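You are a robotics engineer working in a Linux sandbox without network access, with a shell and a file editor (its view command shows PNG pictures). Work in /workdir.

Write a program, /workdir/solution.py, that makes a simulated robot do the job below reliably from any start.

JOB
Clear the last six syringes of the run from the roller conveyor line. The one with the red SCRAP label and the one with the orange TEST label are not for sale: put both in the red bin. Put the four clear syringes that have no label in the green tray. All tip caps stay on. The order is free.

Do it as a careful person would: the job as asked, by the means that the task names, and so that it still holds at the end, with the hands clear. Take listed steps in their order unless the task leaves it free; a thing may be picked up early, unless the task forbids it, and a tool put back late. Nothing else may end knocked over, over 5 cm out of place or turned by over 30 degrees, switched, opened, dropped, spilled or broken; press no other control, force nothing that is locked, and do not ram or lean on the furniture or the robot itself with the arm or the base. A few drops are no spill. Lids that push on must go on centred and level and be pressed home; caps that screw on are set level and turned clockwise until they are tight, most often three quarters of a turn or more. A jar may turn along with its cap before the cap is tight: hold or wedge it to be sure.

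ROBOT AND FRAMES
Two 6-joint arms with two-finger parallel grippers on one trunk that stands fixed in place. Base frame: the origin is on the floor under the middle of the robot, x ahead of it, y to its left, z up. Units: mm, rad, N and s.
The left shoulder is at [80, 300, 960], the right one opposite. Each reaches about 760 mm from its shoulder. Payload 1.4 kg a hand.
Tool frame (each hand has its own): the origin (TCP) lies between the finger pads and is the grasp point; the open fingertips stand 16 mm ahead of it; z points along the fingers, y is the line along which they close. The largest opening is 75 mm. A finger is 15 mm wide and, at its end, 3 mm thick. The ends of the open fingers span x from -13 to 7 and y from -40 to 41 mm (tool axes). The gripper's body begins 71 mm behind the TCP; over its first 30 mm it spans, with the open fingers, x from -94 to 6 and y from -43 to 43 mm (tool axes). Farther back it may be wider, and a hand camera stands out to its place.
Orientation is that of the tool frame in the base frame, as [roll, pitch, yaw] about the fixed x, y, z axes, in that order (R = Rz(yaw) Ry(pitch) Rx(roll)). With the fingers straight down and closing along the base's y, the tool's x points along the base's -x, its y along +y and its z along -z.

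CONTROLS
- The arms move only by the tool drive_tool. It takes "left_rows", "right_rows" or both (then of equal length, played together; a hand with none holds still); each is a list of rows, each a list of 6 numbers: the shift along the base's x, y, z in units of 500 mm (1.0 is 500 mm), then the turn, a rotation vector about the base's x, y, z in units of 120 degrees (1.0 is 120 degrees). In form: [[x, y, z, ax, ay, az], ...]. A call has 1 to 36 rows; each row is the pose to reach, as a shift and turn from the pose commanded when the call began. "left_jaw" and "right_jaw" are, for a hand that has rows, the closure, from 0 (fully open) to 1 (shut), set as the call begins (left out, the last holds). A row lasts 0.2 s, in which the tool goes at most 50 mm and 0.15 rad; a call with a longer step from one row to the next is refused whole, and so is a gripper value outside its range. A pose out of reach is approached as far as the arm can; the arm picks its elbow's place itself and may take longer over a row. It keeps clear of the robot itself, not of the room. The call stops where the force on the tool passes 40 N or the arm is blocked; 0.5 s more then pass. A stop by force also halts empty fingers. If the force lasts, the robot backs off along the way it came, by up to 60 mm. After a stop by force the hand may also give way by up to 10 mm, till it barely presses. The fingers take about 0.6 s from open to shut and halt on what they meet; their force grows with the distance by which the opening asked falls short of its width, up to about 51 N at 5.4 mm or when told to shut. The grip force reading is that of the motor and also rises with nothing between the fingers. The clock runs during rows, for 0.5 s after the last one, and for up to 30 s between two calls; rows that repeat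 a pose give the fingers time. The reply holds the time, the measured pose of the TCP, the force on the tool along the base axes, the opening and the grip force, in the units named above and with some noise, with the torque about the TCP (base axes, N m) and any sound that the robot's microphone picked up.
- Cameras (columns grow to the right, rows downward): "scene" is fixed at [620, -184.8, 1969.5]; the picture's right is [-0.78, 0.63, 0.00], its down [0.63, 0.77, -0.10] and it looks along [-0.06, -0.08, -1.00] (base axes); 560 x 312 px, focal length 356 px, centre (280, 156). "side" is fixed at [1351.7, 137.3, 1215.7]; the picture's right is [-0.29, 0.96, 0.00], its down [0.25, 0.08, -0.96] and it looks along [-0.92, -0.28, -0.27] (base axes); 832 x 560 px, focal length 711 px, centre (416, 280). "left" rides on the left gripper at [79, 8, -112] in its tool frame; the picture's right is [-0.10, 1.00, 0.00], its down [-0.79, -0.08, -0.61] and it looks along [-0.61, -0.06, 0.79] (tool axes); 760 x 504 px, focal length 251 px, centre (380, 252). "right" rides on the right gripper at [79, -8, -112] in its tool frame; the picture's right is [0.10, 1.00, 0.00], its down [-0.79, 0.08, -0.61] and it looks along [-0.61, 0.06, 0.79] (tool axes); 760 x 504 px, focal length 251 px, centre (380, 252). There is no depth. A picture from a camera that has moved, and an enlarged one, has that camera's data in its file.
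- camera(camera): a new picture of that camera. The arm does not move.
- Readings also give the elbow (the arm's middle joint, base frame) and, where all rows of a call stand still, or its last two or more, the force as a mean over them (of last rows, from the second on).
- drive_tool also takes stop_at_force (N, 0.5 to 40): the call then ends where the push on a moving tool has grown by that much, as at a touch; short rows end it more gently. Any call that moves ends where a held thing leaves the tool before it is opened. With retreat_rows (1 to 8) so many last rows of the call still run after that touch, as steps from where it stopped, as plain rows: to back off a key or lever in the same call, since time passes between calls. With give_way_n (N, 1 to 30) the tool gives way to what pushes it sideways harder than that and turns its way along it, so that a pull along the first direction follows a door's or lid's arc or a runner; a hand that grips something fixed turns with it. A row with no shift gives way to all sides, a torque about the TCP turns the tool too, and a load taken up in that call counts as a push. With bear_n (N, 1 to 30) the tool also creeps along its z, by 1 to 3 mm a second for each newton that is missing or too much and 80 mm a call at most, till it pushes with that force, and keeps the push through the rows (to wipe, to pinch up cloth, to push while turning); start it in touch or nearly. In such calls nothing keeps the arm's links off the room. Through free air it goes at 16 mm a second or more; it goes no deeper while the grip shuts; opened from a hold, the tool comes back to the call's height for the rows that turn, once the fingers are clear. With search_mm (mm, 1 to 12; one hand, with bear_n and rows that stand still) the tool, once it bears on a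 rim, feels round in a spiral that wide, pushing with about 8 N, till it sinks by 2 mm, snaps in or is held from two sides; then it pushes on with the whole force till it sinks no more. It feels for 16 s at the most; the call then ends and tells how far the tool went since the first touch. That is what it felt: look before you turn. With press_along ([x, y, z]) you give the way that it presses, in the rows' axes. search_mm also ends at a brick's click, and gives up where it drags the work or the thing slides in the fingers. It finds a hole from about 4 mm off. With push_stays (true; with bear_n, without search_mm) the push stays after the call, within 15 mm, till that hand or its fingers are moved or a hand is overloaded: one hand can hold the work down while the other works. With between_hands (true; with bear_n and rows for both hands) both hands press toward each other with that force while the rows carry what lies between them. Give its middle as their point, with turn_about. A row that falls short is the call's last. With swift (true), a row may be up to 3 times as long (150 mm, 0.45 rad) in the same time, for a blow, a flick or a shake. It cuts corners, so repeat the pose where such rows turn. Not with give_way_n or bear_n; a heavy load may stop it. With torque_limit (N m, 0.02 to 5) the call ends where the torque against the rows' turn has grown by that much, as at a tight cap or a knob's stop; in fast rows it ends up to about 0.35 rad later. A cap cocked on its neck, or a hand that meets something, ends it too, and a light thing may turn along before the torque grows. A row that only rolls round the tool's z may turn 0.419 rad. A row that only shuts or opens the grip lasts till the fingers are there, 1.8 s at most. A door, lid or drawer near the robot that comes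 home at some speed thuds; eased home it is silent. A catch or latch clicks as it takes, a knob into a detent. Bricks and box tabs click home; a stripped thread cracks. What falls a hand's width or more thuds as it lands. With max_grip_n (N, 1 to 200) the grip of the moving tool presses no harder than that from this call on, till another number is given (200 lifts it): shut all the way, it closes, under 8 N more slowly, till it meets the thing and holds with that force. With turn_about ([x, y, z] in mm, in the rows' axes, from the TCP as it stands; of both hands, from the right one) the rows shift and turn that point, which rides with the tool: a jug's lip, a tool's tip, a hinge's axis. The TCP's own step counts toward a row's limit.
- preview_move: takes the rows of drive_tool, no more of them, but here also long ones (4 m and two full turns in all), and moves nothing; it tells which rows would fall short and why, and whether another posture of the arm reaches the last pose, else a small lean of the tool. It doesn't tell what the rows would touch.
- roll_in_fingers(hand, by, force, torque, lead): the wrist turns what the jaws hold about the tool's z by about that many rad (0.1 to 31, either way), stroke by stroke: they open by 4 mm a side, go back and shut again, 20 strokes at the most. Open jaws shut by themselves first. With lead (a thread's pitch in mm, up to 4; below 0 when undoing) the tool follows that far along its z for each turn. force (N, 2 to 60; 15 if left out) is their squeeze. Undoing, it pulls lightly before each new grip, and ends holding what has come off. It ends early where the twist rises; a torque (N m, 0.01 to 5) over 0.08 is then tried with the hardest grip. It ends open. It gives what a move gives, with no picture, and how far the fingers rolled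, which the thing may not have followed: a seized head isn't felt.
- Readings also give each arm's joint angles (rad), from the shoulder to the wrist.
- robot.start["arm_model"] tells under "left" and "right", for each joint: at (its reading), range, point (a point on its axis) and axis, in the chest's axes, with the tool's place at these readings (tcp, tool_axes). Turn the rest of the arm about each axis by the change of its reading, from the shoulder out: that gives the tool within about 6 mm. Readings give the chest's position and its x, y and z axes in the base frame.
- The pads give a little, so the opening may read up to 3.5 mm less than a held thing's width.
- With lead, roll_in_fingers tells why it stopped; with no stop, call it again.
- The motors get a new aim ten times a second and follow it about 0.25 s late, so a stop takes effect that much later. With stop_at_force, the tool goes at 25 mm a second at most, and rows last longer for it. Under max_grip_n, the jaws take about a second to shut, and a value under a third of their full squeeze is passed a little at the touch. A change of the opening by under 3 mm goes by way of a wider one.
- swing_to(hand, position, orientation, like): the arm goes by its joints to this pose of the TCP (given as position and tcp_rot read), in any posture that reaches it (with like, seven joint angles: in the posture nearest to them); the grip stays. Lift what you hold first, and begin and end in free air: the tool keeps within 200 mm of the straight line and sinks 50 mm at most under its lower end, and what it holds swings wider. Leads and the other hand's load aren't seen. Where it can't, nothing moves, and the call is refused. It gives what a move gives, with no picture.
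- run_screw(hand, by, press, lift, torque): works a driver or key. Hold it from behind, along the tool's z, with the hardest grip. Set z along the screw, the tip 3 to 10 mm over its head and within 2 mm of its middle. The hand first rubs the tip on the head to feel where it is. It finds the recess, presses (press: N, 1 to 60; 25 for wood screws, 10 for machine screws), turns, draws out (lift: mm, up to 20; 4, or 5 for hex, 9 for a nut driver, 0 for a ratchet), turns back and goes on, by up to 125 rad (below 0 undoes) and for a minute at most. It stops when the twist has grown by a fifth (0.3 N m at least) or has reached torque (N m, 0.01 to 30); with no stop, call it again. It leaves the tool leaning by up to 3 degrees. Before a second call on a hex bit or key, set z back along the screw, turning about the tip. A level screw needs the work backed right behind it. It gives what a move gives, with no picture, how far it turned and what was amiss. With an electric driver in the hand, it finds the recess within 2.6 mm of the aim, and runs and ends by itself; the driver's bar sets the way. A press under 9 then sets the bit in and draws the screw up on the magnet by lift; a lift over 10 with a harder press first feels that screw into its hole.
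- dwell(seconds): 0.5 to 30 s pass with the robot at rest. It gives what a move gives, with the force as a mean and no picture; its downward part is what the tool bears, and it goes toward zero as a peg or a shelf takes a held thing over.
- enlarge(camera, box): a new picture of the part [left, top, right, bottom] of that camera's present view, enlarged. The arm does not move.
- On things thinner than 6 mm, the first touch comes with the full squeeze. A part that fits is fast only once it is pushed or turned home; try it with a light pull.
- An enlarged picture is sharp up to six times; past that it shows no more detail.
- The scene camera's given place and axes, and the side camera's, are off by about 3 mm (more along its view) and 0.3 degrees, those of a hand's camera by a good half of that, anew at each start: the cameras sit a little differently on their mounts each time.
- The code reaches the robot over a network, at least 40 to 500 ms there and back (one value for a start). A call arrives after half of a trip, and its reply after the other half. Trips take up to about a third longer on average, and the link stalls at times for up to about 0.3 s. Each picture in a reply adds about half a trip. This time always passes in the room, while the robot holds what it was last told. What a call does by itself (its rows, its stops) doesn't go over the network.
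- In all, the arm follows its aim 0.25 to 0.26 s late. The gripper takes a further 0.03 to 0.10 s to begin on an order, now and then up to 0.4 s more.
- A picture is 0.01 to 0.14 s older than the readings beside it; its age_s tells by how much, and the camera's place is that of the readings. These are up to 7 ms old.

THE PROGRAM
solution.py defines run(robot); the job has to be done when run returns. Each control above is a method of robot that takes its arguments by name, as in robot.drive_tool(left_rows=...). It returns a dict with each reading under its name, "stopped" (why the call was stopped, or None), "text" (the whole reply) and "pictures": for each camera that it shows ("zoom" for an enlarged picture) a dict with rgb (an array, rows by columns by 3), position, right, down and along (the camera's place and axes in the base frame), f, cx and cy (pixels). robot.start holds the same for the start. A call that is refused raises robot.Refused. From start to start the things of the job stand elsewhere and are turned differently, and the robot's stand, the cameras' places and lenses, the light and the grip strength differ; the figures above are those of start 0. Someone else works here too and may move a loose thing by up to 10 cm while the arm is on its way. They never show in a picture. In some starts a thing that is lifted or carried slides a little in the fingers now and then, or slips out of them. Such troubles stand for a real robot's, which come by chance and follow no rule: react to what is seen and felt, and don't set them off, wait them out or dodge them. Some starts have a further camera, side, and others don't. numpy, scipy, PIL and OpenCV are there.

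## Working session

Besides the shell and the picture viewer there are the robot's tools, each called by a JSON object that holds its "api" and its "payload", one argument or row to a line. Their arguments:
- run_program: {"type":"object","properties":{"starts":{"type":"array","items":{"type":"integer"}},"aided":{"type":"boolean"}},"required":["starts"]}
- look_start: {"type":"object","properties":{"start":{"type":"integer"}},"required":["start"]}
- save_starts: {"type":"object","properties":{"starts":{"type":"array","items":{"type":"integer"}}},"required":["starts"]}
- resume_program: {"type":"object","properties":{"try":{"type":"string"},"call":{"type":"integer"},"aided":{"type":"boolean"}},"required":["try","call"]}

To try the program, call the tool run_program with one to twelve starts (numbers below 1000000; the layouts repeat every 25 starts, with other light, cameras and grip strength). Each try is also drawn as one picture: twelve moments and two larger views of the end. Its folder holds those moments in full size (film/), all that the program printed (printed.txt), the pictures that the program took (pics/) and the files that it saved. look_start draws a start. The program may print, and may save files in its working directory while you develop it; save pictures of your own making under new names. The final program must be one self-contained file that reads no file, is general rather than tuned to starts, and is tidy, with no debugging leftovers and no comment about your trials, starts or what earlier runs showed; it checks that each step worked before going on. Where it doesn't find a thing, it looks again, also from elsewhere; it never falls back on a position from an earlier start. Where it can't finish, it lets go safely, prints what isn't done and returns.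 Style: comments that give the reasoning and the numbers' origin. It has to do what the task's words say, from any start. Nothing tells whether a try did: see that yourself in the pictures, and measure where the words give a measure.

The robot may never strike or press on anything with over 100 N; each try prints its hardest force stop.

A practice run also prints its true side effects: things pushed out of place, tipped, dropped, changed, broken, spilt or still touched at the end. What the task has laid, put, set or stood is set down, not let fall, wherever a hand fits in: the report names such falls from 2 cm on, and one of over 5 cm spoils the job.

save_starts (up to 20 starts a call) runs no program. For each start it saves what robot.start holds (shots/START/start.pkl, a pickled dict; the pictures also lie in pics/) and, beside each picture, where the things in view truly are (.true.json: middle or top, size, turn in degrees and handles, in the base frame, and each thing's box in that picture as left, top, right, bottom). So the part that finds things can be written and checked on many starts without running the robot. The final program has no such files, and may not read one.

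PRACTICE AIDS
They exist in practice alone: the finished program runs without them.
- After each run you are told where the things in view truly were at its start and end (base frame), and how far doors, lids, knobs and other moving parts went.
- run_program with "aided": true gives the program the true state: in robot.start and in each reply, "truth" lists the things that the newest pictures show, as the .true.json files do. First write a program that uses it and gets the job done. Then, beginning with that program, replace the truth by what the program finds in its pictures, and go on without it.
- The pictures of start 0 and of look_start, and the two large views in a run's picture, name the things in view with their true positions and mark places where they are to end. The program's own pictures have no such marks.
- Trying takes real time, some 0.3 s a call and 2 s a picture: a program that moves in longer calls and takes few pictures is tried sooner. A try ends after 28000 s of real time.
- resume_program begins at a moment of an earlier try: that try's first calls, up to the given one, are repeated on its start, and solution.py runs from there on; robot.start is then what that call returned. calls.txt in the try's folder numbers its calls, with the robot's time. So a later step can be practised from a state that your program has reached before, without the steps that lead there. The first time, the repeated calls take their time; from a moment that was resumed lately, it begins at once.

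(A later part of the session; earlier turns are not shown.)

```bash
cd /workdir && md5sum solution.py && wc solution.py && ls runs | tail -15 && ls runs/030_start414/pics | sed -n 190,230p; cat runs/030_start414/printed.txt
```

```text
5b8a5a926494318dd4f364905140415c  solution.py
 1717 11849 89801 solution.py
027_start406
028_start406
029_start406
030_start412
030_start413
030_start414
030_start415
030_start416
030_start417
030_start418
030_start419
030_start420
030_start421
030_start422
030_start423
Backing off, since the red bin does not look as expected.
Done: 4 of 4 syringes seen in the green tray.
Done: 2 of 2 syringes seen in the red bin.
```

```bash
cd /workdir && cat solution.py | sed -n 1,420p
```

```text
"""Clear the roller conveyor: labelled syringes into the red bin, plain ones into the green tray.

The right arm does all the work, one syringe at a time:
1. With the arm folded away, the scene camera finds the conveyor, both boxes and all six syringes.
   This comes before every syringe and after the last, so it also checks the step before and shows
   whatever has been moved or dropped since.
2. Grasp and release are chosen together, from the arm's reach and the hand's clearance.
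3. The arm's readings are off by more than the fingers have room. So at the rollers, and again at
   the box, the hand's real pose is found by fitting their outlines to the hand camera's picture.
4. The syringe is measured in the fingers, lowered as far as the hand fits into the box, and let go.
After anything unexpected the hand backs off and the cell is looked at anew.

Units are mm, rad and N, in the robot's base frame unless another is named.
"""
import itertools
from contextlib import suppress
from dataclasses import dataclass

import cv2
import numpy as np
from scipy.linalg import eigh
from scipy.spatial.transform import Rotation

DEG = np.pi / 180
UP = np.array([0.0, 0.0, 1.0])

# Sizes of the cell's fixed parts and of the goods (mm), measured in enlarged pictures.
TABLE_Z = 860.0
ROLLER_Z, ROLLER_R, ROLLER_HALF, PITCH = 879.0, 10.5, 47.5, 31.75
VALLEY_Z = 890.3        # axis of a barrel that rests on two rollers
BARREL_R, FLANGE_R, HALF_LENGTH = 9.0, 13.5, 75.0
LABEL = (-38.0, 14.0)   # the coloured stretch of a label, from the syringe's middle
BALANCE = -12.0         # its centre of mass, about the middle of barrel and flange
LYING = 11.0            # a syringe on a flat floor: its middle above that floor
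WALL = 2.5              # walls and floors of tray and bin
TRAY_SIZE, BIN_SIZE = (176.0, 142.0, 20.0), (185.0, 125.0, 75.0)
LANE, RIB_HALF, RIB_TOP = 34.0, 50.0, 16.0              # three ribs part the tray into four lanes
GAP_HALF, RAIL_TOP = 55.0, 885.0                        # the rails on both sides of the rollers
RAIL_HALF, LINE_HALF, LINE_TOP = 78.0, 118.0, 890.0     # the covers outside these

PLAIN, LABELLED = 4, 2  # how many syringes of each kind the job names
COUNT = PLAIN + LABELLED
FARTHEST = 800.0        # mm from the arm's foot to a syringe's middle: its reach, with a margin
GRIP_FORCE = 30.0       # N: firm on a light syringe, yet well short of the full squeeze of 51 N
SLACK = 20.0            # mm of reach to keep in hand, for the arm's sag and for corrections
TRAVEL_GAP = 20.0       # mm between the travelling hand and anything else: twice the arm's sag


# ---------------------------------------------------------------- poses

def pose(R, p):
    """4 x 4 poses from rotations and places; like most helpers here it takes batches."""
    R, p = np.asarray(R, float), np.asarray(p, float)
    T = np.zeros(np.broadcast_shapes(R.shape[:-2], p.shape[:-1]) + (4, 4))
    T[..., :3, :3], T[..., :3, 3], T[..., 3, 3] = R, p, 1.0
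    return T


def turn(vector):
    """Rotation matrices from rotation vectors."""
    vector = np.asarray(vector, float)
    return Rotation.from_rotvec(vector.reshape(-1, 3)).as_matrix().reshape(vector.shape + (3,))


def about(axis, angle):
    return turn(np.multiply.outer(angle, np.eye(3)[axis]))


def turn_of(R):
    return Rotation.from_matrix(R).as_rotvec()


def level(x, y, z, heading):
    return pose(about(2, heading), np.stack(np.broadcast_arrays(x, y, z), -1))


def heading_of(T):
    return np.arctan2(T[..., 1, 0], T[..., 0, 0])


def shifted(T, shift):
    return pose(T[..., :3, :3], T[..., :3, 3] + shift)


def carry(T, points):
    """Points given in the frame T, in T's parent frame."""
    return points @ np.swapaxes(T[..., :3, :3], -1, -2) + T[..., None, :3, 3]


def place_in(T, point):
    """A point of the parent frame, in the frame T."""
    return (point - T[:3, 3]) @ T[:3, :3]


def unit(v):
    return v / np.linalg.norm(v, axis=-1, keepdims=True)


def wrap(angle):
    return (angle + np.pi) % (2 * np.pi) - np.pi


def ramp(value, zero, one):
    return np.clip((value - zero) / (one - zero), 0, 1)


def grid(*axes):
    """Every combination of the given values, one flat array per axis."""
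    return [a.ravel() for a in np.meshgrid(*axes, indexing="ij")]


def polyline(corners, spacing):
    corners = np.asarray(corners, float)
    parts = [np.linspace(a, b, int(np.ceil(np.linalg.norm(b - a) / spacing)) or 1, endpoint=False)
             for a, b in zip(corners, corners[1:])]
    return np.concatenate(parts + [corners[-1:]])


def tool_turn(heading, pitch, roll):
    """Fingers down with the tool's x (the camera's side) at this heading; then rolled about that
    level line and pitched about the closing line. A negative pitch lowers the camera."""
    return about(2, heading) @ about(0, np.pi + np.asarray(roll)) @ about(1, pitch)


# ---------------------------------------------------------------- reach and clearance

class Reach:
    """Closed-form kinematics of the right arm, from the robot's own arm model.

    The first joint swings an upright plane, the next three pitch within it, and the last two
    axes cross in the wrist point, which is fixed in the tool frame."""

    def __init__(self, start):
        model = start["arm_model"]["right"]
        real = [i for i, axis in enumerate(model["axis"]) if np.any(axis)]
        at, self.limits, point, axis = (np.array(model[key], float)[real]
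                                        for key in ("at", "range", "point", "axis"))
        chest = pose(np.array(start["chest axes"]).T, start["chest position"])
        point, axis = carry(chest, point), unit(axis) @ chest[:3, :3].T
        tool = chest @ pose(np.array(model["tool_axes"]).T, model["tcp"])
        wrist = point[5] + axis[5] * ((point[4] - point[5]) @ axis[5])
        self.wrist = place_in(tool, wrist)
        self.foot = point[0]
        outward = np.cross(axis[1], UP)
        chain = np.array([point[1], point[2], point[3], wrist]) - self.foot
        chain = chain @ outward + 1j * chain[:, 2]      # the arm's plane as complex numbers
        self.shoulder, self.links = chain[0], np.abs(np.diff(chain))
        self.point, self.axis, self.at, self.home = point, axis, at, tool
        self.zero = np.zeros(6)
        self.zero = at - self.joints(tool)[0]

    def moves(self, q):
        """How each link has moved from the start at these joint angles."""
        turns = turn(self.axis * (q - self.at)[:, None])
        steps = pose(turns, self.point - np.einsum("nij,nj->ni", turns, self.point))
        return list(itertools.accumulate(steps, np.matmul))

    def tool(self, q):
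        return self.moves(q)[-1] @ self.home

    def solids(self, T):
        """The arm with its tool at T, as convex solids: each link, and last the hand. A radius of
        55 mm covers the links as pictures show them."""
        places = [carry(move, point[None]) for move, point in zip(self.moves(self.joints(T)[0]), self.point)]
        places.append(carry(T, np.array([[-40.0, 0.0, -90.0]])))
        ball = 55 * unit(np.transpose(grid(*[[-1, -0.4, 0.4, 1]] * 3)))
        return [np.concatenate([a + ball, b + ball]) for a, b in zip(places, places[1:])] + [carry(T, hand_points(75))]

    def joints(self, T):
        """Joint angles (elbow up) for tool poses, and the stretch left in the arm (mm)."""
        x, z = T[..., :3, 0], T[..., :3, 2]
        wrist = T[..., :3, :3] @ self.wrist + T[..., :3, 3] - self.foot
        outward = unit(wrist * [1, 1, 0])
        across = np.cross(UP, outward)
        last = unit(np.sum(z * outward, -1)[..., None] * outward + z[..., 2:] * UP)
        hand = np.sum(last * outward, -1) + 1j * last[..., 2]
        upper, lower, short = self.links
        span = np.sum(wrist * outward, -1) + 1j * wrist[..., 2] - short * hand - self.shoulder
        bend = np.arccos(np.clip((abs(span) ** 2 - upper ** 2 - lower ** 2) / (2 * upper * lower), -1, 1))
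        rise = np.angle(span) + np.arctan2(lower * np.sin(bend), upper + lower * np.cos(bend))
        fifth = np.cross(across, last)
        q = np.stack([np.arctan2(outward[..., 1], outward[..., 0]), -rise, bend,
                      rise - bend - np.angle(hand), -np.arcsin(np.clip(np.sum(z * across, -1), -1, 1)),
                      np.arctan2(np.sum(np.cross(fifth, x) * z, -1), np.sum(fifth * x, -1))], -1)
        middle = self.limits.mean(1)
        return wrap(q + self.zero - middle) + middle, upper + lower - abs(span)

    def slack(self, T, joints=slice(None)):
        """How far poses are from the edge of the workspace, in mm. A joint's spare angle counts
        by a lever of 150 mm, about the distance from the wrist to the fingertips."""
        q, stretch = self.joints(T)
        spare = np.minimum(q - self.limits[:, 0], self.limits[:, 1] - q)[..., joints].min(-1)
        return np.minimum(stretch, 150 * spare)

    def bearing(self, p):
        """Heading from places back to the arm's foot: there the last joint is in mid-range."""
        return np.arctan2(self.foot[1] - p[..., 1], self.foot[0] - p[..., 0])

    def leaned(self, T, slack):
        """The poses, each leaned outward about its TCP just enough to have that much slack."""
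        axis = np.cross(UP, unit((self.foot - T[:, :3, 3]) * [1, 1, 0]))
        leans = np.arange(0, 60, 0.25) * DEG
        tries = pose(turn(axis[:, None] * leans[:, None]) @ T[:, None, :3, :3], T[:, None, :3, 3])
        # A lean that gains less than 0.3 mm a degree is not worth making.
        worth = np.minimum(self.slack(tries, [3]), slack) - 0.3 * leans / DEG
        return tries[np.arange(len(T)), worth.argmax(1)]


# A finger's outline in the tool frame, measured in pictures: for some heights z, its edge on
# the camera's side, its sloping back edge, and its thickness.
FINGER_Z = np.array([-55.0, -44.0, -31.0, -12.0, 16.0])
FINGER_FRONT = np.array([12.0, 11.0, 10.0, 8.4, 6.0])
FINGER_BACK = np.array([-92.0, -67.0, -47.0, -29.0, -6.0])
FINGER_THICK = np.array([19.0, 15.5, 11.0, 5.5, 2.5])
TIP = np.array([0.0, 0.0, 16.0])


def hand_points(opening):
    """Points on the fingers, the gripper's body, the camera and its rod, in the tool frame. The
    sizes are the robot's given ones, with the wrist and the camera's housing from pictures."""
    points = []
    for z in (16, 13, 10, 6, 2, -3, -9, -16, -24, -33, -44, -55):
        front, back, thick = (np.interp(z, FINGER_Z, v) for v in (FINGER_FRONT, FINGER_BACK, FINGER_THICK))
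        for side in (-1, 1):
            y = side * (opening / 2 + thick)
            points.append(polyline([[back, y, z], [front, y, z]], 6 if z > 0 else 16))
    for back, front, y, z in ((-94, 8, 45, -66), (-94, 8, 45, -84), (-94, 8, 45, -101),
                              (-77, -11, 35, -125), (-77, -11, 35, -165)):
        points.append(polyline([[front, -y, z], [front, y, z], [back, y, z], [back, -y, z], [front, -y, z]], 18))
    points.append(polyline([[-14, -5, -109], [72, -8, -109]], 11))
    points.append(np.array([(x, y, z) for y in (-19, -8, 3)
                            for x, z in ((71, -120), (89, -106), (102, -123), (84, -137))]))
    return np.concatenate(points)


def block(T, x, y, half_x, half_y, top):
    """An upright obstacle, placed in the frame T: middle, heading, half sizes and top height."""
    return [*carry(T, np.array([[x, y, 0.0]]))[0, :2], heading_of(T), half_x, half_y, top]


def box_block(T, size):
    return block(T, 0, 0, size[0] / 2, size[1] / 2, TABLE_Z + size[2])


def box_blocks(T, size):
    x, y, top = size[0] / 2, size[1] / 2, TABLE_Z + size[2]
    return ([block(T, 0, 0, x, y, TABLE_Z + WALL)]
            + [block(T, s * (x - WALL / 2), 0, WALL / 2, y, top) for s in (-1, 1)]
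            + [block(T, 0, s * (y - WALL / 2), x, WALL / 2, top) for s in (-1, 1)])


def ground_under(points, margin, blocks):
    """For each point, the highest top of the table and of the blocks within `margin` of it."""
    points = points.astype(np.float32)
    ground = np.full(points.shape[:-1], TABLE_Z, np.float32)
    flat = points[..., :2].reshape(-1, 2)
    low, high = flat.min(0, initial=1e6), flat.max(0, initial=-1e6)
    for x, y, heading, half_x, half_y, top in np.float32(blocks):
        if np.any(np.maximum(low - (x, y), (x, y) - high) > half_x + half_y + 2 * np.max(margin)):
            continue
        dx, dy, c, s = points[..., 0] - x, points[..., 1] - y, np.cos(heading), np.sin(heading)
        over = (abs(c * dx + s * dy) < half_x + margin) & (abs(c * dy - s * dx) < half_y + margin)
        ground[over] = np.maximum(ground[over], top)
    return ground


def lift_needed(points, margin, blocks):
    """How far each set of points must rise to stay `margin` clear of all blocks and the table.
    Blocks reach down to the floor, so a pose that is clear can also be left straight upward."""
    return (ground_under(points, margin, blocks) + margin - points[..., 2]).max(-1)


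# ---------------------------------------------------------------- pictures

LIGHT, BLUE, GREEN, RED = range(4)      # the channels of View.features
ANY = 4                                 # stands for a change of either sign in any of them


class View:
    """A picture with its camera."""

    def __init__(self, picture):
        axes = np.column_stack([picture[key] for key in ("right", "down", "along")])
        self.camera = pose(Rotation.from_matrix(axes).as_matrix(), picture["position"])
        self.f = picture["f"]
        self.centre = np.array([picture["cx"], picture["cy"]]) - 0.5    # arrays index pixel middles
        self.rgb = picture["rgb"]
        self.size = np.array(self.rgb.shape[1::-1])
        self.hidden = np.zeros(self.rgb.shape[:2], bool)    # where the ground is known to be covered
        # Logarithms turn contrasts into differences that do not depend on the exposure; the
        # offset keeps the grain of black parts small. Barrels and both labels are light in the
        # red channel, where the rollers are dark.
        r, g, b = cv2.split(np.log(cv2.GaussianBlur(np.float32(self.rgb), (0, 0), 0.7) + 25))
        self.features = cv2.merge([r, b, np.minimum(g - r, g - b), r - np.maximum(g, b)])

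    @property
    def eye(self):
        return self.camera[:3, 3]

    def depth(self, points):
        return (points - self.eye) @ self.camera[:3, 2]

    def pixels(self, points):
        local = (points - self.eye) @ self.camera[:3, :3]
        return self.centre + self.f * local[..., :2] / np.maximum(local[..., 2:], 1.0)

    def shows(self, points, border=0):
        px = self.pixels(points)
        return (self.depth(points) > 15) & np.all((px >= border) & (px <= self.size - 1 - border), -1)


def sample(image, px):
    px = np.float32(px)
    return cv2.remap(image, px[..., 0], px[..., 1], cv2.INTER_LINEAR, borderMode=cv2.BORDER_REPLICATE)


@dataclass
class Edges:
    """Points at which a model expects an edge, with the edge's normal in the picture. A step has
    `gain` x `channel` higher on the inner side; a ridge is a thin light line of that half width.
    Gains are about one over the edge's usual contrast, so that all kinds of edge count alike."""
    points: np.ndarray
    normals: np.ndarray
    channel: np.ndarray
    gain: np.ndarray
    ridge: np.ndarray

    @staticmethod
    def along(view, corners, spacing, channel, gain, ridge=0.0):
        """Edges along a line that runs clockwise round its thing in the picture, `spacing` px apart."""
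        fine = polyline(corners, 0.5)
        steps = np.diff(view.pixels(fine), axis=0)
        length = np.linalg.norm(steps, axis=1) * view.shows(fine[1:], 3)
        marks = np.flatnonzero(np.diff(np.cumsum(length) // spacing, prepend=0))
        normals = steps[marks] @ [[0, -1], [1, 0]] / length[marks, None]
        same = np.ones(len(marks))
        return Edges(fine[marks], normals, np.full(len(marks), channel), gain * same,
                     ridge * view.f / view.depth(fine[marks]))

    @staticmethod
    def joined(parts):
        return Edges(*(np.concatenate(v) for v in zip(*(vars(part).values() for part in parts))))

    def only(self, chosen):
        return Edges(*(v[chosen] for v in vars(self).values()))


def silhouette(view, points):
    """The closed, clockwise line of those points of a convex solid that bound it in the picture."""
    points = points[view.depth(points) > 15]
    if len(points) < 3:
        return points[:0]
    order = cv2.convexHull(np.float32(view.pixels(points)), returnPoints=False).ravel()
    return points[np.append(order, order[0])]


def painted(view, things):
    """A picture of which thing (1, 2, ...; each a list of convex solids) covers each pixel."""
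    image = np.zeros(view.size[::-1], np.uint8)
    for number, solids in enumerate(things, 1):
        for solid in solids:
            line = silhouette(view, solid)
            if len(line):
                cv2.fillConvexPoly(image, np.int32(np.round(view.pixels(line) * 4)), number, shift=2)
    return image


def look_up(image, px):
    px = np.clip(np.round(px).astype(int), 0, np.array(image.shape[1::-1]) - 1)
    return image[px[..., 1], px[..., 0]]


def covered(view, solids):
    """The pixels that these solids may cover, with a border of 3 px."""
    return cv2.dilate(painted(view, [solids]), np.ones((7, 7))) > 0


def uncovered(view, solids):
    """A filter that drops the edges which these solids may cover."""
    hidden = covered(view, solids)
    return lambda edges: edges and edges.only(~look_up(hidden, view.pixels(edges.points)))


def outlines(view, things, spacing=6):
    """The visible outlines of things, each given as (convex solids, channel, gain)."""
    things = sorted(things, key=lambda thing: -np.linalg.norm(thing[0][0].mean(0) - view.eye))
    owner = painted(view, [thing[0] for thing in things])
    parts = []
    for number, (solids, channel, gain) in enumerate(things, 1):
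        for solid in solids:
            line = silhouette(view, solid)
            if len(line):
                edges = Edges.along(view, line, spacing, channel, gain)
                px, out = view.pixels(edges.points), 2.5 * edges.normals
                parts.append(edges.only((look_up(owner, px - out) == number) & (look_up(owner, px + out) < number)))
    return Edges.joined(parts) if parts else None


def revolved(T, profile):
    """A convex solid of revolution about T's x axis, from (x, radius) pairs."""
    angles = np.arange(24) * 15 * DEG
    return carry(T, np.array([(x, r * np.cos(a), r * np.sin(a)) for x, r in profile for a in angles]))


# Profiles from enlarged pictures, with x toward the cap: the barrel with its shoulder, the tip cap,
# and the flange with the plunger's disc.
SYRINGE_PARTS = (((-66, BARREL_R), (30, BARREL_R), (34.5, 7.5), (37.5, 4.5)),
                 ((37.5, 4.2), (72, 3.1), (HALF_LENGTH, 1.8)),
                 ((-HALF_LENGTH, 12), (-68, FLANGE_R), (-65.5, FLANGE_R)))


def syringe_solids(T):
    return [revolved(T, part) for part in SYRINGE_PARTS]


def rollers(line, first, last):
    """These rollers, as things for `outlines`: blue, with black gaps between them."""
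    profile = ((-ROLLER_HALF, 9), (1.5 - ROLLER_HALF, ROLLER_R), (ROLLER_HALF - 1.5, ROLLER_R), (ROLLER_HALF, 9))
    return [([revolved(line @ level(0, k * PITCH, 0, 0), profile)], BLUE, 4.0) for k in range(first, last + 1)]
```

```bash
cd /workdir && cat solution.py | sed -n 420,900p
```

```text
def hand_solids(T, opening):
    """Both fingers in convex slices, and the gripper's body. In pictures the gap between the
    fingers is 1.6 mm wider than the opening reads."""
    solids = [np.array(list(itertools.product((-94, 12), (-46, 46), (-58, -100))), float)]
    for side, i in itertools.product((-1, 1), range(len(FINGER_Z) - 1)):
        solids.append(np.array([(x[k], side * (opening / 2 + 0.8 + out * FINGER_THICK[k]), FINGER_Z[k])
                                for k in (i, i + 1) for x in (FINGER_FRONT, FINGER_BACK) for out in (0, 1)]))
    return [carry(T, solid) for solid in solids]


def rounded(size, inset, z):
    """A closed line `inset` mm inside a box's outer wall; the corners have a radius of 8 mm."""
    angles = np.linspace(0, np.pi / 2, 5)
    arcs = [np.c_[sx * (size[0] / 2 - 8) + (8 - inset) * np.cos(angles + k * np.pi / 2),
                  sy * (size[1] / 2 - 8) + (8 - inset) * np.sin(angles + k * np.pi / 2), np.full(5, z)]
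            for k, (sx, sy) in enumerate(((1, 1), (-1, 1), (-1, -1), (1, -1)))]
    return np.concatenate(arcs + [arcs[0][:1]])


def box_solid(T, box):
    return carry(T, np.concatenate([polyline(rounded(box.size, 0, z), 12) for z in (0, box.size[2] - 0.5)]))


def box_edges(view, T, box, spacing=6):
    """A box's outline against the table, and the light tops of its rim and of the tray's ribs.
    The outline's foot is left out, since the steel table mirrors the wall there."""
    line = silhouette(view, box_solid(T, box))
    if not len(line):
        return None
    outline = Edges.along(view, line, spacing / 2, box.channel, 1.4 / box.tint)
    parts = [outline.only(place_in(T, outline.points)[:, 2] > 0.3 * box.size[2])]
    ridges = [rounded(box.size, WALL / 2, box.size[2])]
    if box is TRAY:
        ridges += [np.array([[-RIB_HALF, y, RIB_TOP], [RIB_HALF, y, RIB_TOP]]) for y in (-LANE, 0, LANE)]
    ridges = Edges.joined([Edges.along(view, carry(T, ridge), spacing, LIGHT, 6.0, WALL / 2) for ridge in ridges])
    # Where the rim borders on the table, glare may make it the darker of the two.
    inside = cv2.distanceTransform(painted(view, [[line]]), cv2.DIST_L2, 3)
    return Edges.joined(parts + [ridges.only(look_up(inside, view.pixels(ridges.points)) > ridges.ridge + 3)])


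def beside_bin(edges, eye, T):
    """Those edges that the bin, standing at T, does not hide from the eye."""
    sight_lines = place_in(T, np.linspace(edges.points, eye, 60, axis=1))
    return edges.only(~np.all(abs(sight_lines) < np.multiply(BIN_SIZE, [0.5, 0.5, 1]) + 3, -1).any(1))


def responses(view, edges, reach):
    """How much the picture looks like each edge, 0 to 1, at offsets of -reach to reach px along
    its normal. Values saturate, so that a glint counts no more than a plain clear edge."""
    pad = 8
    offsets = np.arange(-reach - pad, reach + pad + 1)
    px = view.pixels(edges.points)[:, None] + offsets[:, None] * edges.normals[:, None]
    sideways = edges.normals[:, None] @ [[0, 1], [-1, 0]]
    profile = sum(sample(view.features, px + k * sideways) for k in (-1.5, 0, 1.5)) / 3
    if np.any((edges.channel == GREEN) & (edges.gain > 0)):
        # Red is much less green than grey is, so the bin's outline would pass for the tray's.
        # Nothing counts as less green than the table, which lies one tint below the tray.
        green = profile[..., GREEN]
        np.maximum(green, min(np.percentile(green, 90) - TRAY.tint, -0.03), out=green)
    rows, at = np.arange(len(px))[:, None], np.arange(pad, len(offsets) - pad)
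    width = np.clip(np.round(edges.ridge + 1.5).astype(int), 2, pad)[:, None]
    inner, outer = profile[rows, at - width], profile[rows, at + width]
    ridge = profile[rows, at] - (inner + outer) / 2 - abs(inner - outer) / 3
    change = np.where(edges.ridge[:, None, None] > 0, ridge, profile[rows, at - 1] - profile[rows, at + 1])
    # The tray's green is pale, so it counts four times.
    change = np.dstack([change, np.linalg.norm(change * [1, 1, 4, 1], axis=-1)])[rows[:, 0], :, edges.channel]
    return np.tanh(np.maximum(change * edges.gain[:, None], 0))


@dataclass
class Fit:
    move: np.ndarray    # takes the model from where it was expected to where the picture shows it
    support: float      # the share of the model's edges that are then found in place
    weakest: float      # the same share, among the edges that pin down the least certain motion
    doubt: float        # by how many mm the pivot's place is still uncertain


def twists(shifts=(), turns=()):
    """The ways in which a model may be off, as one standard deviation each: shifts in mm and
    rotation vectors in rad."""
    return np.array([[*v, 0, 0, 0] for v in shifts] + [[0, 0, 0, *v] for v in turns], float)


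def coarse_step(response, slope, random):
    """The motion that puts the most edges on strong responses, by a random search that narrows
    as the responses are blurred less. Of two equally good motions, the smaller one wins."""
    rows, reach, count = np.arange(len(slope)), response.shape[1] // 2, slope.shape[1]
    tries = random.normal(size=(3000, count))
    for blur in reach / np.array([7, 10, 14, 20, 28]):
        soft = cv2.GaussianBlur(np.pad(response, ((0, 0), (1, 1))), (int(3 * blur) * 2 + 3, 1), blur)
        soft -= soft.mean(1, keepdims=True)
        soft[:, [0, -1]] = 0
        score = soft[rows, np.clip(np.round(tries @ slope.T).astype(int) + reach + 1, 0, 2 * reach + 2)].mean(1)
        best = tries[np.argsort(-score * np.exp(-np.sum(tries ** 2, 1) / 80))[:30]]
        jitter = np.linalg.cholesky(np.linalg.inv(slope.T @ slope / len(rows) + blur ** 2 * np.eye(count)))
        scattered = np.repeat(best, 40, 0) + 0.5 * blur * random.normal(size=(1200, count)) @ jitter.T
        tries = np.concatenate([best, scattered])
    return tries[0]


def fine_step(response, slope, amounts, step):
    """Robust least squares from `step` on, held toward zero amounts; also which edges are in place."""
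    rows, reach = np.arange(len(slope)), response.shape[1] // 2
    offsets = np.arange(-reach, reach + 1)
    for window in (3.0, 2.0, 1.5, 1.5):
        weight = response ** 3 * np.exp(-0.5 * ((offsets - (slope @ step)[:, None]) / window) ** 2)
        peak = np.clip(weight.argmax(1), 2, 2 * reach - 2)
        near = peak[:, None] + np.arange(-2, 3)
        local = np.take_along_axis(response, near, 1) ** 3 + 1e-9
        found = np.sum(local * offsets[near], 1) / local.sum(1)
        # Neighbouring edges share their errors, so each counts as if it were 2 px uncertain.
        trust = response[rows, peak] * np.exp(-0.5 * ((found - slope @ step) / window) ** 2) / 2.0 ** 2
        step = np.linalg.solve(slope.T @ (trust[:, None] * slope) + np.eye(len(step)),
                               slope.T @ (trust * found) - amounts)
    # In place: with a quarter of its usual contrast or more, and within the picture's blur.
    return step, (response[rows, peak] > 0.25) & (abs(found - slope @ step) < 1.5)


def fit_edges(view, edges_at, freedom, pivot, restarts=0):
    """Move a model until its edges lie on those of the picture.

    edges_at(move) gives the edges of the moved model, and `freedom` the twists (about `pivot`)
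    that are allowed. A coarse search over the whole freedom comes first, so that the least squares
    do not settle on a neighbouring roller or rib. A poor fit is begun anew from other poses."""
    random, ones = np.random.default_rng(0), np.eye(len(freedom))

    def motion(amounts):
        twist = amounts @ freedom
        R = turn(twist[3:])
        return pose(R, pivot + twist[:3] - R @ pivot)

    def fit_from(amounts):
        for is_first in (True, False, False):
            edges = edges_at(motion(amounts))
            if edges is None or len(edges.points) < 20:
                return Fit(np.eye(4), 0.0, 0.0, np.inf)
            # By how many pixels each edge moves along its normal, for each twist.
            moved = np.array([view.pixels(carry(motion(0.01 * one), edges.points)) for one in ones])
            slope = np.sum((moved - view.pixels(edges.points)) * edges.normals, -1).T / 0.01
            # The search covers 2.5 standard deviations for all but the most mobile edges.
            reach = int(np.clip(2.5 * np.percentile(np.linalg.norm(slope, axis=1), 92) + 6, 8, 60))
            response = responses(view, edges, reach if is_first else 8)
            step = coarse_step(response, slope, random) if is_first else np.zeros(len(ones))
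            step, in_place = fine_step(response, slope, amounts, step)
            amounts = amounts + step
        # An edge that is missed by the picture's border may lie just outside it.
        counted = in_place | view.shows(edges.points, 25)
        # A box that has slid lengthwise still matches along its sides; only its ends tell.
        known, knowable = (part.T @ part / 2.0 ** 2 + ones for part in (slope[in_place], slope[counted]))
        doubt = np.sqrt(np.linalg.norm(freedom[:, :3].T @ np.linalg.inv(known) @ freedom[:, :3], 2))
        weakest = eigh(known, knowable, eigvals_only=True).min()
        return Fit(motion(amounts), in_place.sum() / max(counted.sum(), 20), weakest, doubt)

    best = fit_from(np.zeros(len(ones)))
    for spread in np.linspace(1, 3, restarts):
        if best.support > 0.85 and best.weakest > 0.3:
            break
        best = max(best, fit_from(random.normal(0, spread, len(ones))), key=lambda fit: fit.support + fit.weakest / 4)
    return best


# ---------------------------------------------------------------- what is known of the cell

@dataclass(frozen=True)
class Box:
    name: str
    size: tuple
    channel: int
    tint: float     # how far its colour channel lies above that of the grey table, read off pictures


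TRAY = Box("green tray", TRAY_SIZE, GREEN, 0.14)
BIN = Box("red bin", BIN_SIZE, RED, 0.6)
LINE = Box("conveyor", (2 * LINE_HALF, np.inf, LINE_TOP - TABLE_Z), BLUE, 0.25)


def radius_at(x):
    """A syringe's radius, x mm from its middle toward the cap."""
    return np.select([x < -HALF_LENGTH, x < -65, x < 35, x < HALF_LENGTH], [0, FLANGE_R, BARREL_R, 4], 0)


@dataclass(eq=False)
class Syringe:
    pose: np.ndarray    # at mid-length, x toward the cap
    labelled: bool

    @property
    def box(self):
        return BIN if self.labelled else TRAY

    def coincides(self, other):
        """Whether most of this barrel lies where the other syringe is."""
        barrel = place_in(other.pose, carry(self.pose, np.outer(np.linspace(-65, 35, 11), [1, 0, 0])))
        return np.mean((abs(barrel[:, 0]) < HALF_LENGTH) & (abs(barrel[:, 1]) < 1.5 * BARREL_R)) > 0.5

    def blocks(self):
        """The round flange as a wide and a tall block, the barrel as two in a row, and the cap."""
        z, slope = self.pose[2, 3], self.pose[2, 0]
        parts = ((-70, 5, FLANGE_R, 6), (-70, 5, BARREL_R, FLANGE_R),
                 (-39, 26, BARREL_R, BARREL_R), (12, 26, BARREL_R, BARREL_R), (56, 19, 4, 4))
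        return [block(self.pose, x, 0, half, wide, z + slope * x + abs(slope) * half + tall)
                for x, half, wide, tall in parts]


class Cell:
    """The conveyor's frame (x along a roller toward the table, y along the line), the poses of the
    boxes, and the syringes."""

    def __init__(self, line=None, blocked=()):
        self.line, self.boxes, self.syringes = line, {}, []
        self.blocked = list(blocked)    # places where something unseen stopped a syringe on its way down

    @property
    def complete(self):
        return self.line is not None and len(self.boxes) == 2

    def blocks(self, without=None):
        """All obstacles; as long as the cell is unknown, the bin's height everywhere."""
        if not self.complete:
            return [block(np.eye(4), 0, 0, 2000, 2000, TABLE_Z + BIN_SIZE[2])]
        # The rollers' crowns are left out: the fingertips are meant to touch them.
        found = [block(self.line, side * (LINE_HALF + inner) / 2, 0, (LINE_HALF - inner) / 2, 900, top)
                 for side in (-1, 1) for inner, top in ((GAP_HALF, RAIL_TOP), (RAIL_HALF, LINE_TOP))]
        found.append(block(self.line, 0, 0, LINE_HALF, 900, ROLLER_Z - 4))
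        return found + self.box_parts() + [part for s in self.syringes if s is not without for part in s.blocks()]

    def box_parts(self):
        ribs = [block(self.boxes[TRAY], 0, y, RIB_HALF, WALL / 2, TABLE_Z + RIB_TOP) for y in (-LANE, 0, LANE)]
        return ribs + [wall for box, T in self.boxes.items() for wall in box_blocks(T, box.size)]

    def beyond(self, box, points):
        """How far points lie outside a box's walls, seen from above; negative inside."""
        return (abs(place_in(self.boxes[box], points)[..., :2]) - np.array(box.size[:2]) / 2).max(-1)

    def box_round(self, point):
        return next((box for box in self.boxes if self.beyond(box, point) < 0), None)

    def over_line(self, points):
        return abs(place_in(self.line, points)[..., 0]) < LINE_HALF

    def within_bounds(self, points):
        """Where a syringe can have got to: the conveyor, and the table for its length round the boxes."""
        return self.over_line(points) | (np.minimum(self.beyond(TRAY, points), self.beyond(BIN, points)) < 160)

    def in_valley(self, T):
        return bool(self.over_line(T[:3, 3])) and abs(T[2, 3] - VALLEY_Z) < 0.01

    def crowd(self, spots, radius):
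        """How many syringes or blocked places lie within that radius of each spot."""
        places = [s.pose[:3, 3] for s in self.syringes] + self.blocked
        return sum(np.linalg.norm(spots[:, :2, 3] - place[:2], axis=1) < radius for place in places)

    def landmark_by(self, syringe):
        place = syringe.pose[:3, 3]
        return LINE if self.over_line(place) else min(self.boxes, key=lambda box: self.beyond(box, place))

    def is_done(self, syringe):
        ends = carry(syringe.pose, np.outer([-HALF_LENGTH, HALF_LENGTH], [1, 0, 0]))
        # An end that rests on the rim, or a barrel across the tray's ribs, lies 5 mm or more over the rim.
        return self.beyond(syringe.box, ends).max() < 3 and ends[:, 2].max() < TABLE_Z + syringe.box.size[2] + 4

    def resting(self, T, eye):
        """The pose of a syringe that is seen from `eye` as if it were at T, on what lies under it."""
        along = np.arange(-68.0, 69.0, 2.0)
        rays = carry(T, np.outer(along, [1, 0, 0])) - eye
        local = np.linalg.inv(self.line) @ shifted(T, (T[:3, 3] - eye) * (VALLEY_Z - T[2, 3]) / (T[2, 3] - eye[2]))
        is_parallel = abs(local[1, 0]) < np.sin(8 * DEG)
        # Only with its cap over the rail does a syringe sink fully between two rollers.
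        if is_parallel and local[0, 0] > 0 and -30 < local[0, 3] < 18:
            return self.line @ level(local[0, 3], (np.floor(local[1, 3] / PITCH) + 0.5) * PITCH, VALLEY_Z - ROLLER_Z, 0)
        supports = self.box_parts() + [
            block(self.line, 0, 0, ROLLER_HALF, 900, VALLEY_Z - BARREL_R if is_parallel else ROLLER_Z + ROLLER_R),
            block(self.line, (LINE_HALF + GAP_HALF) / 2, 0, (LINE_HALF - GAP_HALF) / 2, 900, RAIL_TOP - 2)]
        heights, slopes = TABLE_Z + LYING, np.linspace(-0.6, 0.6, 121)
        for _ in range(4):
            axis = eye + rays * ((heights - eye[2]) / rays[:, 2])[:, None]
            # It takes the slope that lets its centre of mass sink lowest.
            rise = np.outer(slopes, along - BALANCE)
            sunk = (ground_under(axis, 0, supports) + radius_at(along) - rise).max(1)
            heights = sunk.min() + rise[sunk.argmin()]
        return pose(about(2, heading_of(T)) @ about(1, -np.arctan(slopes[sunk.argmin()])), axis.mean(0))

    def above_covers(self, edges, eye):
        """Those edges on the conveyor that its side covers do not hide from the eye."""
        points, eye = place_in(self.line, edges.points), place_in(self.line, eye)
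        part = np.clip((GAP_HALF - np.sign(eye[0]) * points[:, 0]) / np.maximum(abs(eye[0] - points[:, 0]), 1), 0, 1)
        return edges.only(points[:, 2] + part * (eye[2] - points[:, 2]) > LINE_TOP - ROLLER_Z)

    def contrast(self, T):
        """The channel and gain by which a syringe at T stands out from its ground."""
        box = self.box_round(T[:3, 3])
        if box:
            return box.channel, -1.2 / box.tint
        return (LIGHT, 4.0) if self.in_valley(T) else (ANY, 3.0)

    def fit_syringe(self, view, T, mm, visible=lambda edges: edges):
        """Fit the outline of a syringe that is expected within some `mm` of T. In a valley it can
        only slide along the rollers; elsewhere it may also be turned and tilted."""
        if self.in_valley(T):
            freedom = twists([mm * T[:3, 0], min(0.2 * mm, 1.5) * T[:3, 1]])
        else:
            freedom = twists([mm * T[:3, 0], 0.6 * mm * T[:3, 1], 0.3 * mm * UP],
                             [0.6 * mm * DEG * UP, 0.4 * mm * DEG * T[:3, 1]])
        channel, gain = self.contrast(T)

        def edges_at(move):
            edges = outlines(view, [(syringe_solids(move @ T), channel, gain)], 3)
            if edges and channel == RED:
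                # A label does not show against the red bin.
                edges = edges.only(np.digitize(place_in(move @ T, edges.points)[:, 0], LABEL) != 1)
            return visible(edges)

        return fit_edges(view, edges_at, freedom, T[:3, 3])

    def search_syringe(self, view, T, eye, shifts, visible=lambda edges: edges):
        """The support and pose of the best fit from several starts: shifted along the syringe, whose
        straight sides match anywhere, and either way round. A pose in a valley is the likeliest."""
        best = 0, 0, T
        for shift in shifts:
            for flip in (0, np.pi):
                start = self.resting(T @ level(shift, 0, 0, flip), eye)
                fit = self.fit_syringe(view, start, 7, visible)
                merit = fit.support + fit.weakest / 4 + 0.1 * self.in_valley(start)
                if merit > best[0]:
                    best = merit, fit.support, fit.move @ start
            if best[0] > 1.05:      # nearly the whole outline, ends included: no other start beats that
                break
        return best[1:]


# ---------------------------------------------------------------- finding things from above

# The part of the room that the right arm can work in, with a border (lowest and highest x, y).
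AREA = np.array([[0.0, -850.0], [1000.0, 350.0]])


def sharpened(robot, picture, points, zoom=3):
    """The scene camera's picture, larger, with enlarged tiles pasted in wherever these points are."""
    size = np.array(picture["rgb"].shape[1::-1])
    whole = dict(picture, rgb=cv2.resize(picture["rgb"], None, fx=zoom, fy=zoom),
                 **{key: zoom * picture[key] for key in ("f", "cx", "cy")})
    view, tile = View(picture), size // zoom
    for corner in tile * np.unique(np.minimum(view.pixels(points[view.shows(points)]) // tile, zoom - 1), axis=0):
        part = robot.enlarge(camera="scene", box=[int(v) for v in (*corner, *(corner + tile))])["pictures"]["zoom"]
        scale = whole["f"] / part["f"]
        left, top = np.array([whole["cx"] - scale * part["cx"], whole["cy"] - scale * part["cy"]]) - zoom * corner
        warp = np.array([[scale, 0, left + (scale - 1) / 2], [0, scale, top + (scale - 1) / 2]])
        rgb = cv2.warpAffine(part["rgb"], warp, tuple(map(int, zoom * tile)), borderMode=cv2.BORDER_REPLICATE)
        (x0, y0), (x1, y1) = np.int32([zoom * corner, zoom * (corner + tile)])
        # Each tile has an exposure of its own.
        gain = whole["rgb"][y0:y1, x0:x1].mean((0, 1)) / rgb.mean((0, 1))
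        whole["rgb"][y0:y1, x0:x1] = np.clip(rgb * gain, 0, 255)
    return View(whole)


class Plan:
    """A level plane of a view, resampled as a map: columns along x, rows along y."""

    def __init__(self, view, z, cell, area=AREA):
        self.cell = cell
        x, y = np.meshgrid(*(np.arange(low, high, cell) for low, high in area.T))
        self.points = np.stack([x, y, np.full(x.shape, z)], -1)
        self.px, self.seen = view.pixels(self.points), view.shows(self.points)
        self.features = sample(view.features, self.px)

    def matches(self, image, pattern, radius, headings):
        """How well pattern(x, y), a function of a thing's own axes, fits at each heading and place;
        1 is a perfect match."""
        n = int(radius / self.cell)
        x, y = np.meshgrid(*[np.arange(-n, n + 1) * self.cell] * 2)
        image = np.float32(image * self.seen)
        kernels = (np.float32(pattern(c * x + s * y, c * y - s * x))
                   for c, s in zip(np.cos(headings), np.sin(headings)))
        return np.array([cv2.filter2D(image, -1, kernel / kernel[kernel > 0].sum(), borderType=cv2.BORDER_CONSTANT)
                         for kernel in kernels])

    def peak(self, scores, headings):
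        at = np.unravel_index(scores.argmax(), scores.shape)
        return scores[at], level(*self.points[at[1:]], headings[at[0]])


def find_box(view, box):
    """The pose of a box, or None: a patch of its colour and size, with none of that colour round it."""
    plan = Plan(view, TABLE_Z + 0.7 * box.size[2], 4.0)
    colour = plan.features[..., box.channel]
    colour = ramp(colour - np.median(colour[plan.seen]), 0.25 * box.tint, 0.75 * box.tint)
    # Bleached pixels have lost the camera's colour cast, and so may seem greener than the table.
    colour[sample(view.rgb, plan.px)[..., :2].min(-1) > 240] = 0
    # Closing bridges the syringes that may lie in it.
    colour = cv2.morphologyEx(colour, cv2.MORPH_CLOSE, cv2.getStructuringElement(cv2.MORPH_ELLIPSE, (9, 9)))

    def pattern(x, y):
        outside = np.maximum(abs(x) - box.size[0] / 2, abs(y) - box.size[1] / 2)
        return (outside < 0) - 1.0 * ((outside >= 0) & (outside < 24))

    headings = np.arange(0, 180, 5) * DEG
    scores = plan.matches(colour, pattern, 150, headings)
    # The arm may hide part of it, so a little under half of its colour and its edges will do.
    support, found = 0.45, None
    for _ in range(2):
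        score, T = plan.peak(scores, headings)
        T[2, 3] = TABLE_Z
        fit = fit_edges(view, lambda move: box_edges(view, move @ T, box, 4),
                        twists(6 * T[:3, :2].T, [4 * DEG * UP]), T[:3, 3], restarts=6)
        if score > 0.4 and fit.support > support and fit.weakest > 0.15:
            support, found = fit.support, fit.move @ T
        if support > 0.8:
            break
        # The boxes are not far from square, so the patch may have matched best crosswise.
        scores[abs(np.cos(headings - heading_of(T))) > np.cos(45 * DEG)] = 0
    return found


def find_line(view, near):
    """The frame of the conveyor by the point `near` on the table's side, or None. Eleven rollers
    in a row, blue with dark gaps, are matched; nothing else in the room has their pitch."""
    plan = Plan(view, ROLLER_Z + 3, 3.0)
    blueness = plan.features[..., BLUE] - plan.features[..., LIGHT]
    stripes = np.clip(blueness - np.median(blueness[plan.seen]), 0, 0.4)

    def pattern(x, y):
        return np.cos(2 * np.pi * y / PITCH) * (abs(x) < ROLLER_HALF) * (abs(y) < 5.5 * PITCH)

    headings = np.arange(0, 180, 2) * DEG
    score, T = plan.peak(plan.matches(stripes, pattern, 185, headings), headings)
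    T[2, 3] = ROLLER_Z
    if place_in(T, near)[0] < 0:
        T = T @ level(0, 0, 0, np.pi)
    # Follow the rollers there in steps, so that the error of the heading cannot add up.
    goal = round(place_in(T, near)[1] / PITCH)
    for step in (0, goal // 2, goal - goal // 2):
        T = T @ level(0, step * PITCH, 0, 0)
        fit = fit_edges(view, lambda move: outlines(view, rollers(move @ T, -10, 10), 4),
                        twists([9 * T[:3, 0], 5 * T[:3, 1]], [1.5 * DEG * UP]), T[:3, 3])
        T = fit.move @ T
    # Syringes and glints cover many of the rollers' edges, so a third of them will do.
    return T if score > 0.025 and fit.support > 0.3 else None


def standing_out(view, cell, before):
    """For each pixel, from 0 to 1, how far it stands out as a syringe would: light on the rollers,
    colourless in a box, and elsewhere different from an earlier view of the cell (if any). Each
    ramp begins above the grain and shading of that ground and ends at a barrel's contrast."""
    # On the far side the band ends with the rollers, since the rail beyond them is light too.
    band = np.array(list(itertools.product((2 - ROLLER_HALF, GAP_HALF), (-700, 700), [VALLEY_Z - ROLLER_Z])))
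    parts = [polyline(carry(cell.line, band[[0, 1, 3, 2]]), 40)]
    for box in (TRAY, BIN):
        # Only what shows within the rim counts; the outer walls may bear a white sticker.
        solid = box_solid(cell.boxes[box], box)
        parts += [solid, solid[solid[:, 2] > TABLE_Z + box.size[2] / 2]]
    region = painted(view, [[part] for part in parts])
    features, image = view.features, np.zeros(region.shape, np.float32)
    if before is not None:
        # The running median takes out shadows and changes of the exposure.
        change = np.uint8(np.clip(128 + 100 * (features - before.features)[..., :3], 0, 255))
        change = cv2.absdiff(change, cv2.medianBlur(change, 61)).max(-1) / 100
        image = cv2.blur(ramp(change, 0.05, 0.15), (3, 3)) * (region == 0) * ~before.hidden
    light = features[..., LIGHT][region == 1]
    image[region == 1] = ramp(light - np.median(light), 0.2, 0.55) if light.size else 0
    for number, box in ((3, TRAY), (5, BIN)):
        inside = cv2.erode(np.uint8(region == number), np.ones((5, 5))) > 0
        if inside.any():
            colour, light = features[..., box.channel][inside], features[..., LIGHT][inside]
            # Deep shadows are colourless too, but dark.
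            image[inside] = (ramp((np.percentile(colour, 60) - colour) / box.tint, 0.4, 0.8)
                             * ramp(light - np.median(light), -0.7, -0.45))
    return np.float32(image * ~view.hidden)


def spot_syringes(view, cell, before, foot):
    """Scores and rough poses of what looks like a syringe, on a plane between all their heights."""
    plan = Plan(view, 882.0, 2.0)
    image = sample(standing_out(view, cell, before), plan.px)

    def pattern(x, y):
        outside = abs(y) - radius_at(x)
        return np.select([outside < 0, (outside < 7) & (abs(x) < HALF_LENGTH + 6)], [1.0, -0.8], 0)

    allowed = cell.within_bounds(plan.points) & (np.linalg.norm(plan.points - foot, axis=-1) < FARTHEST)
```

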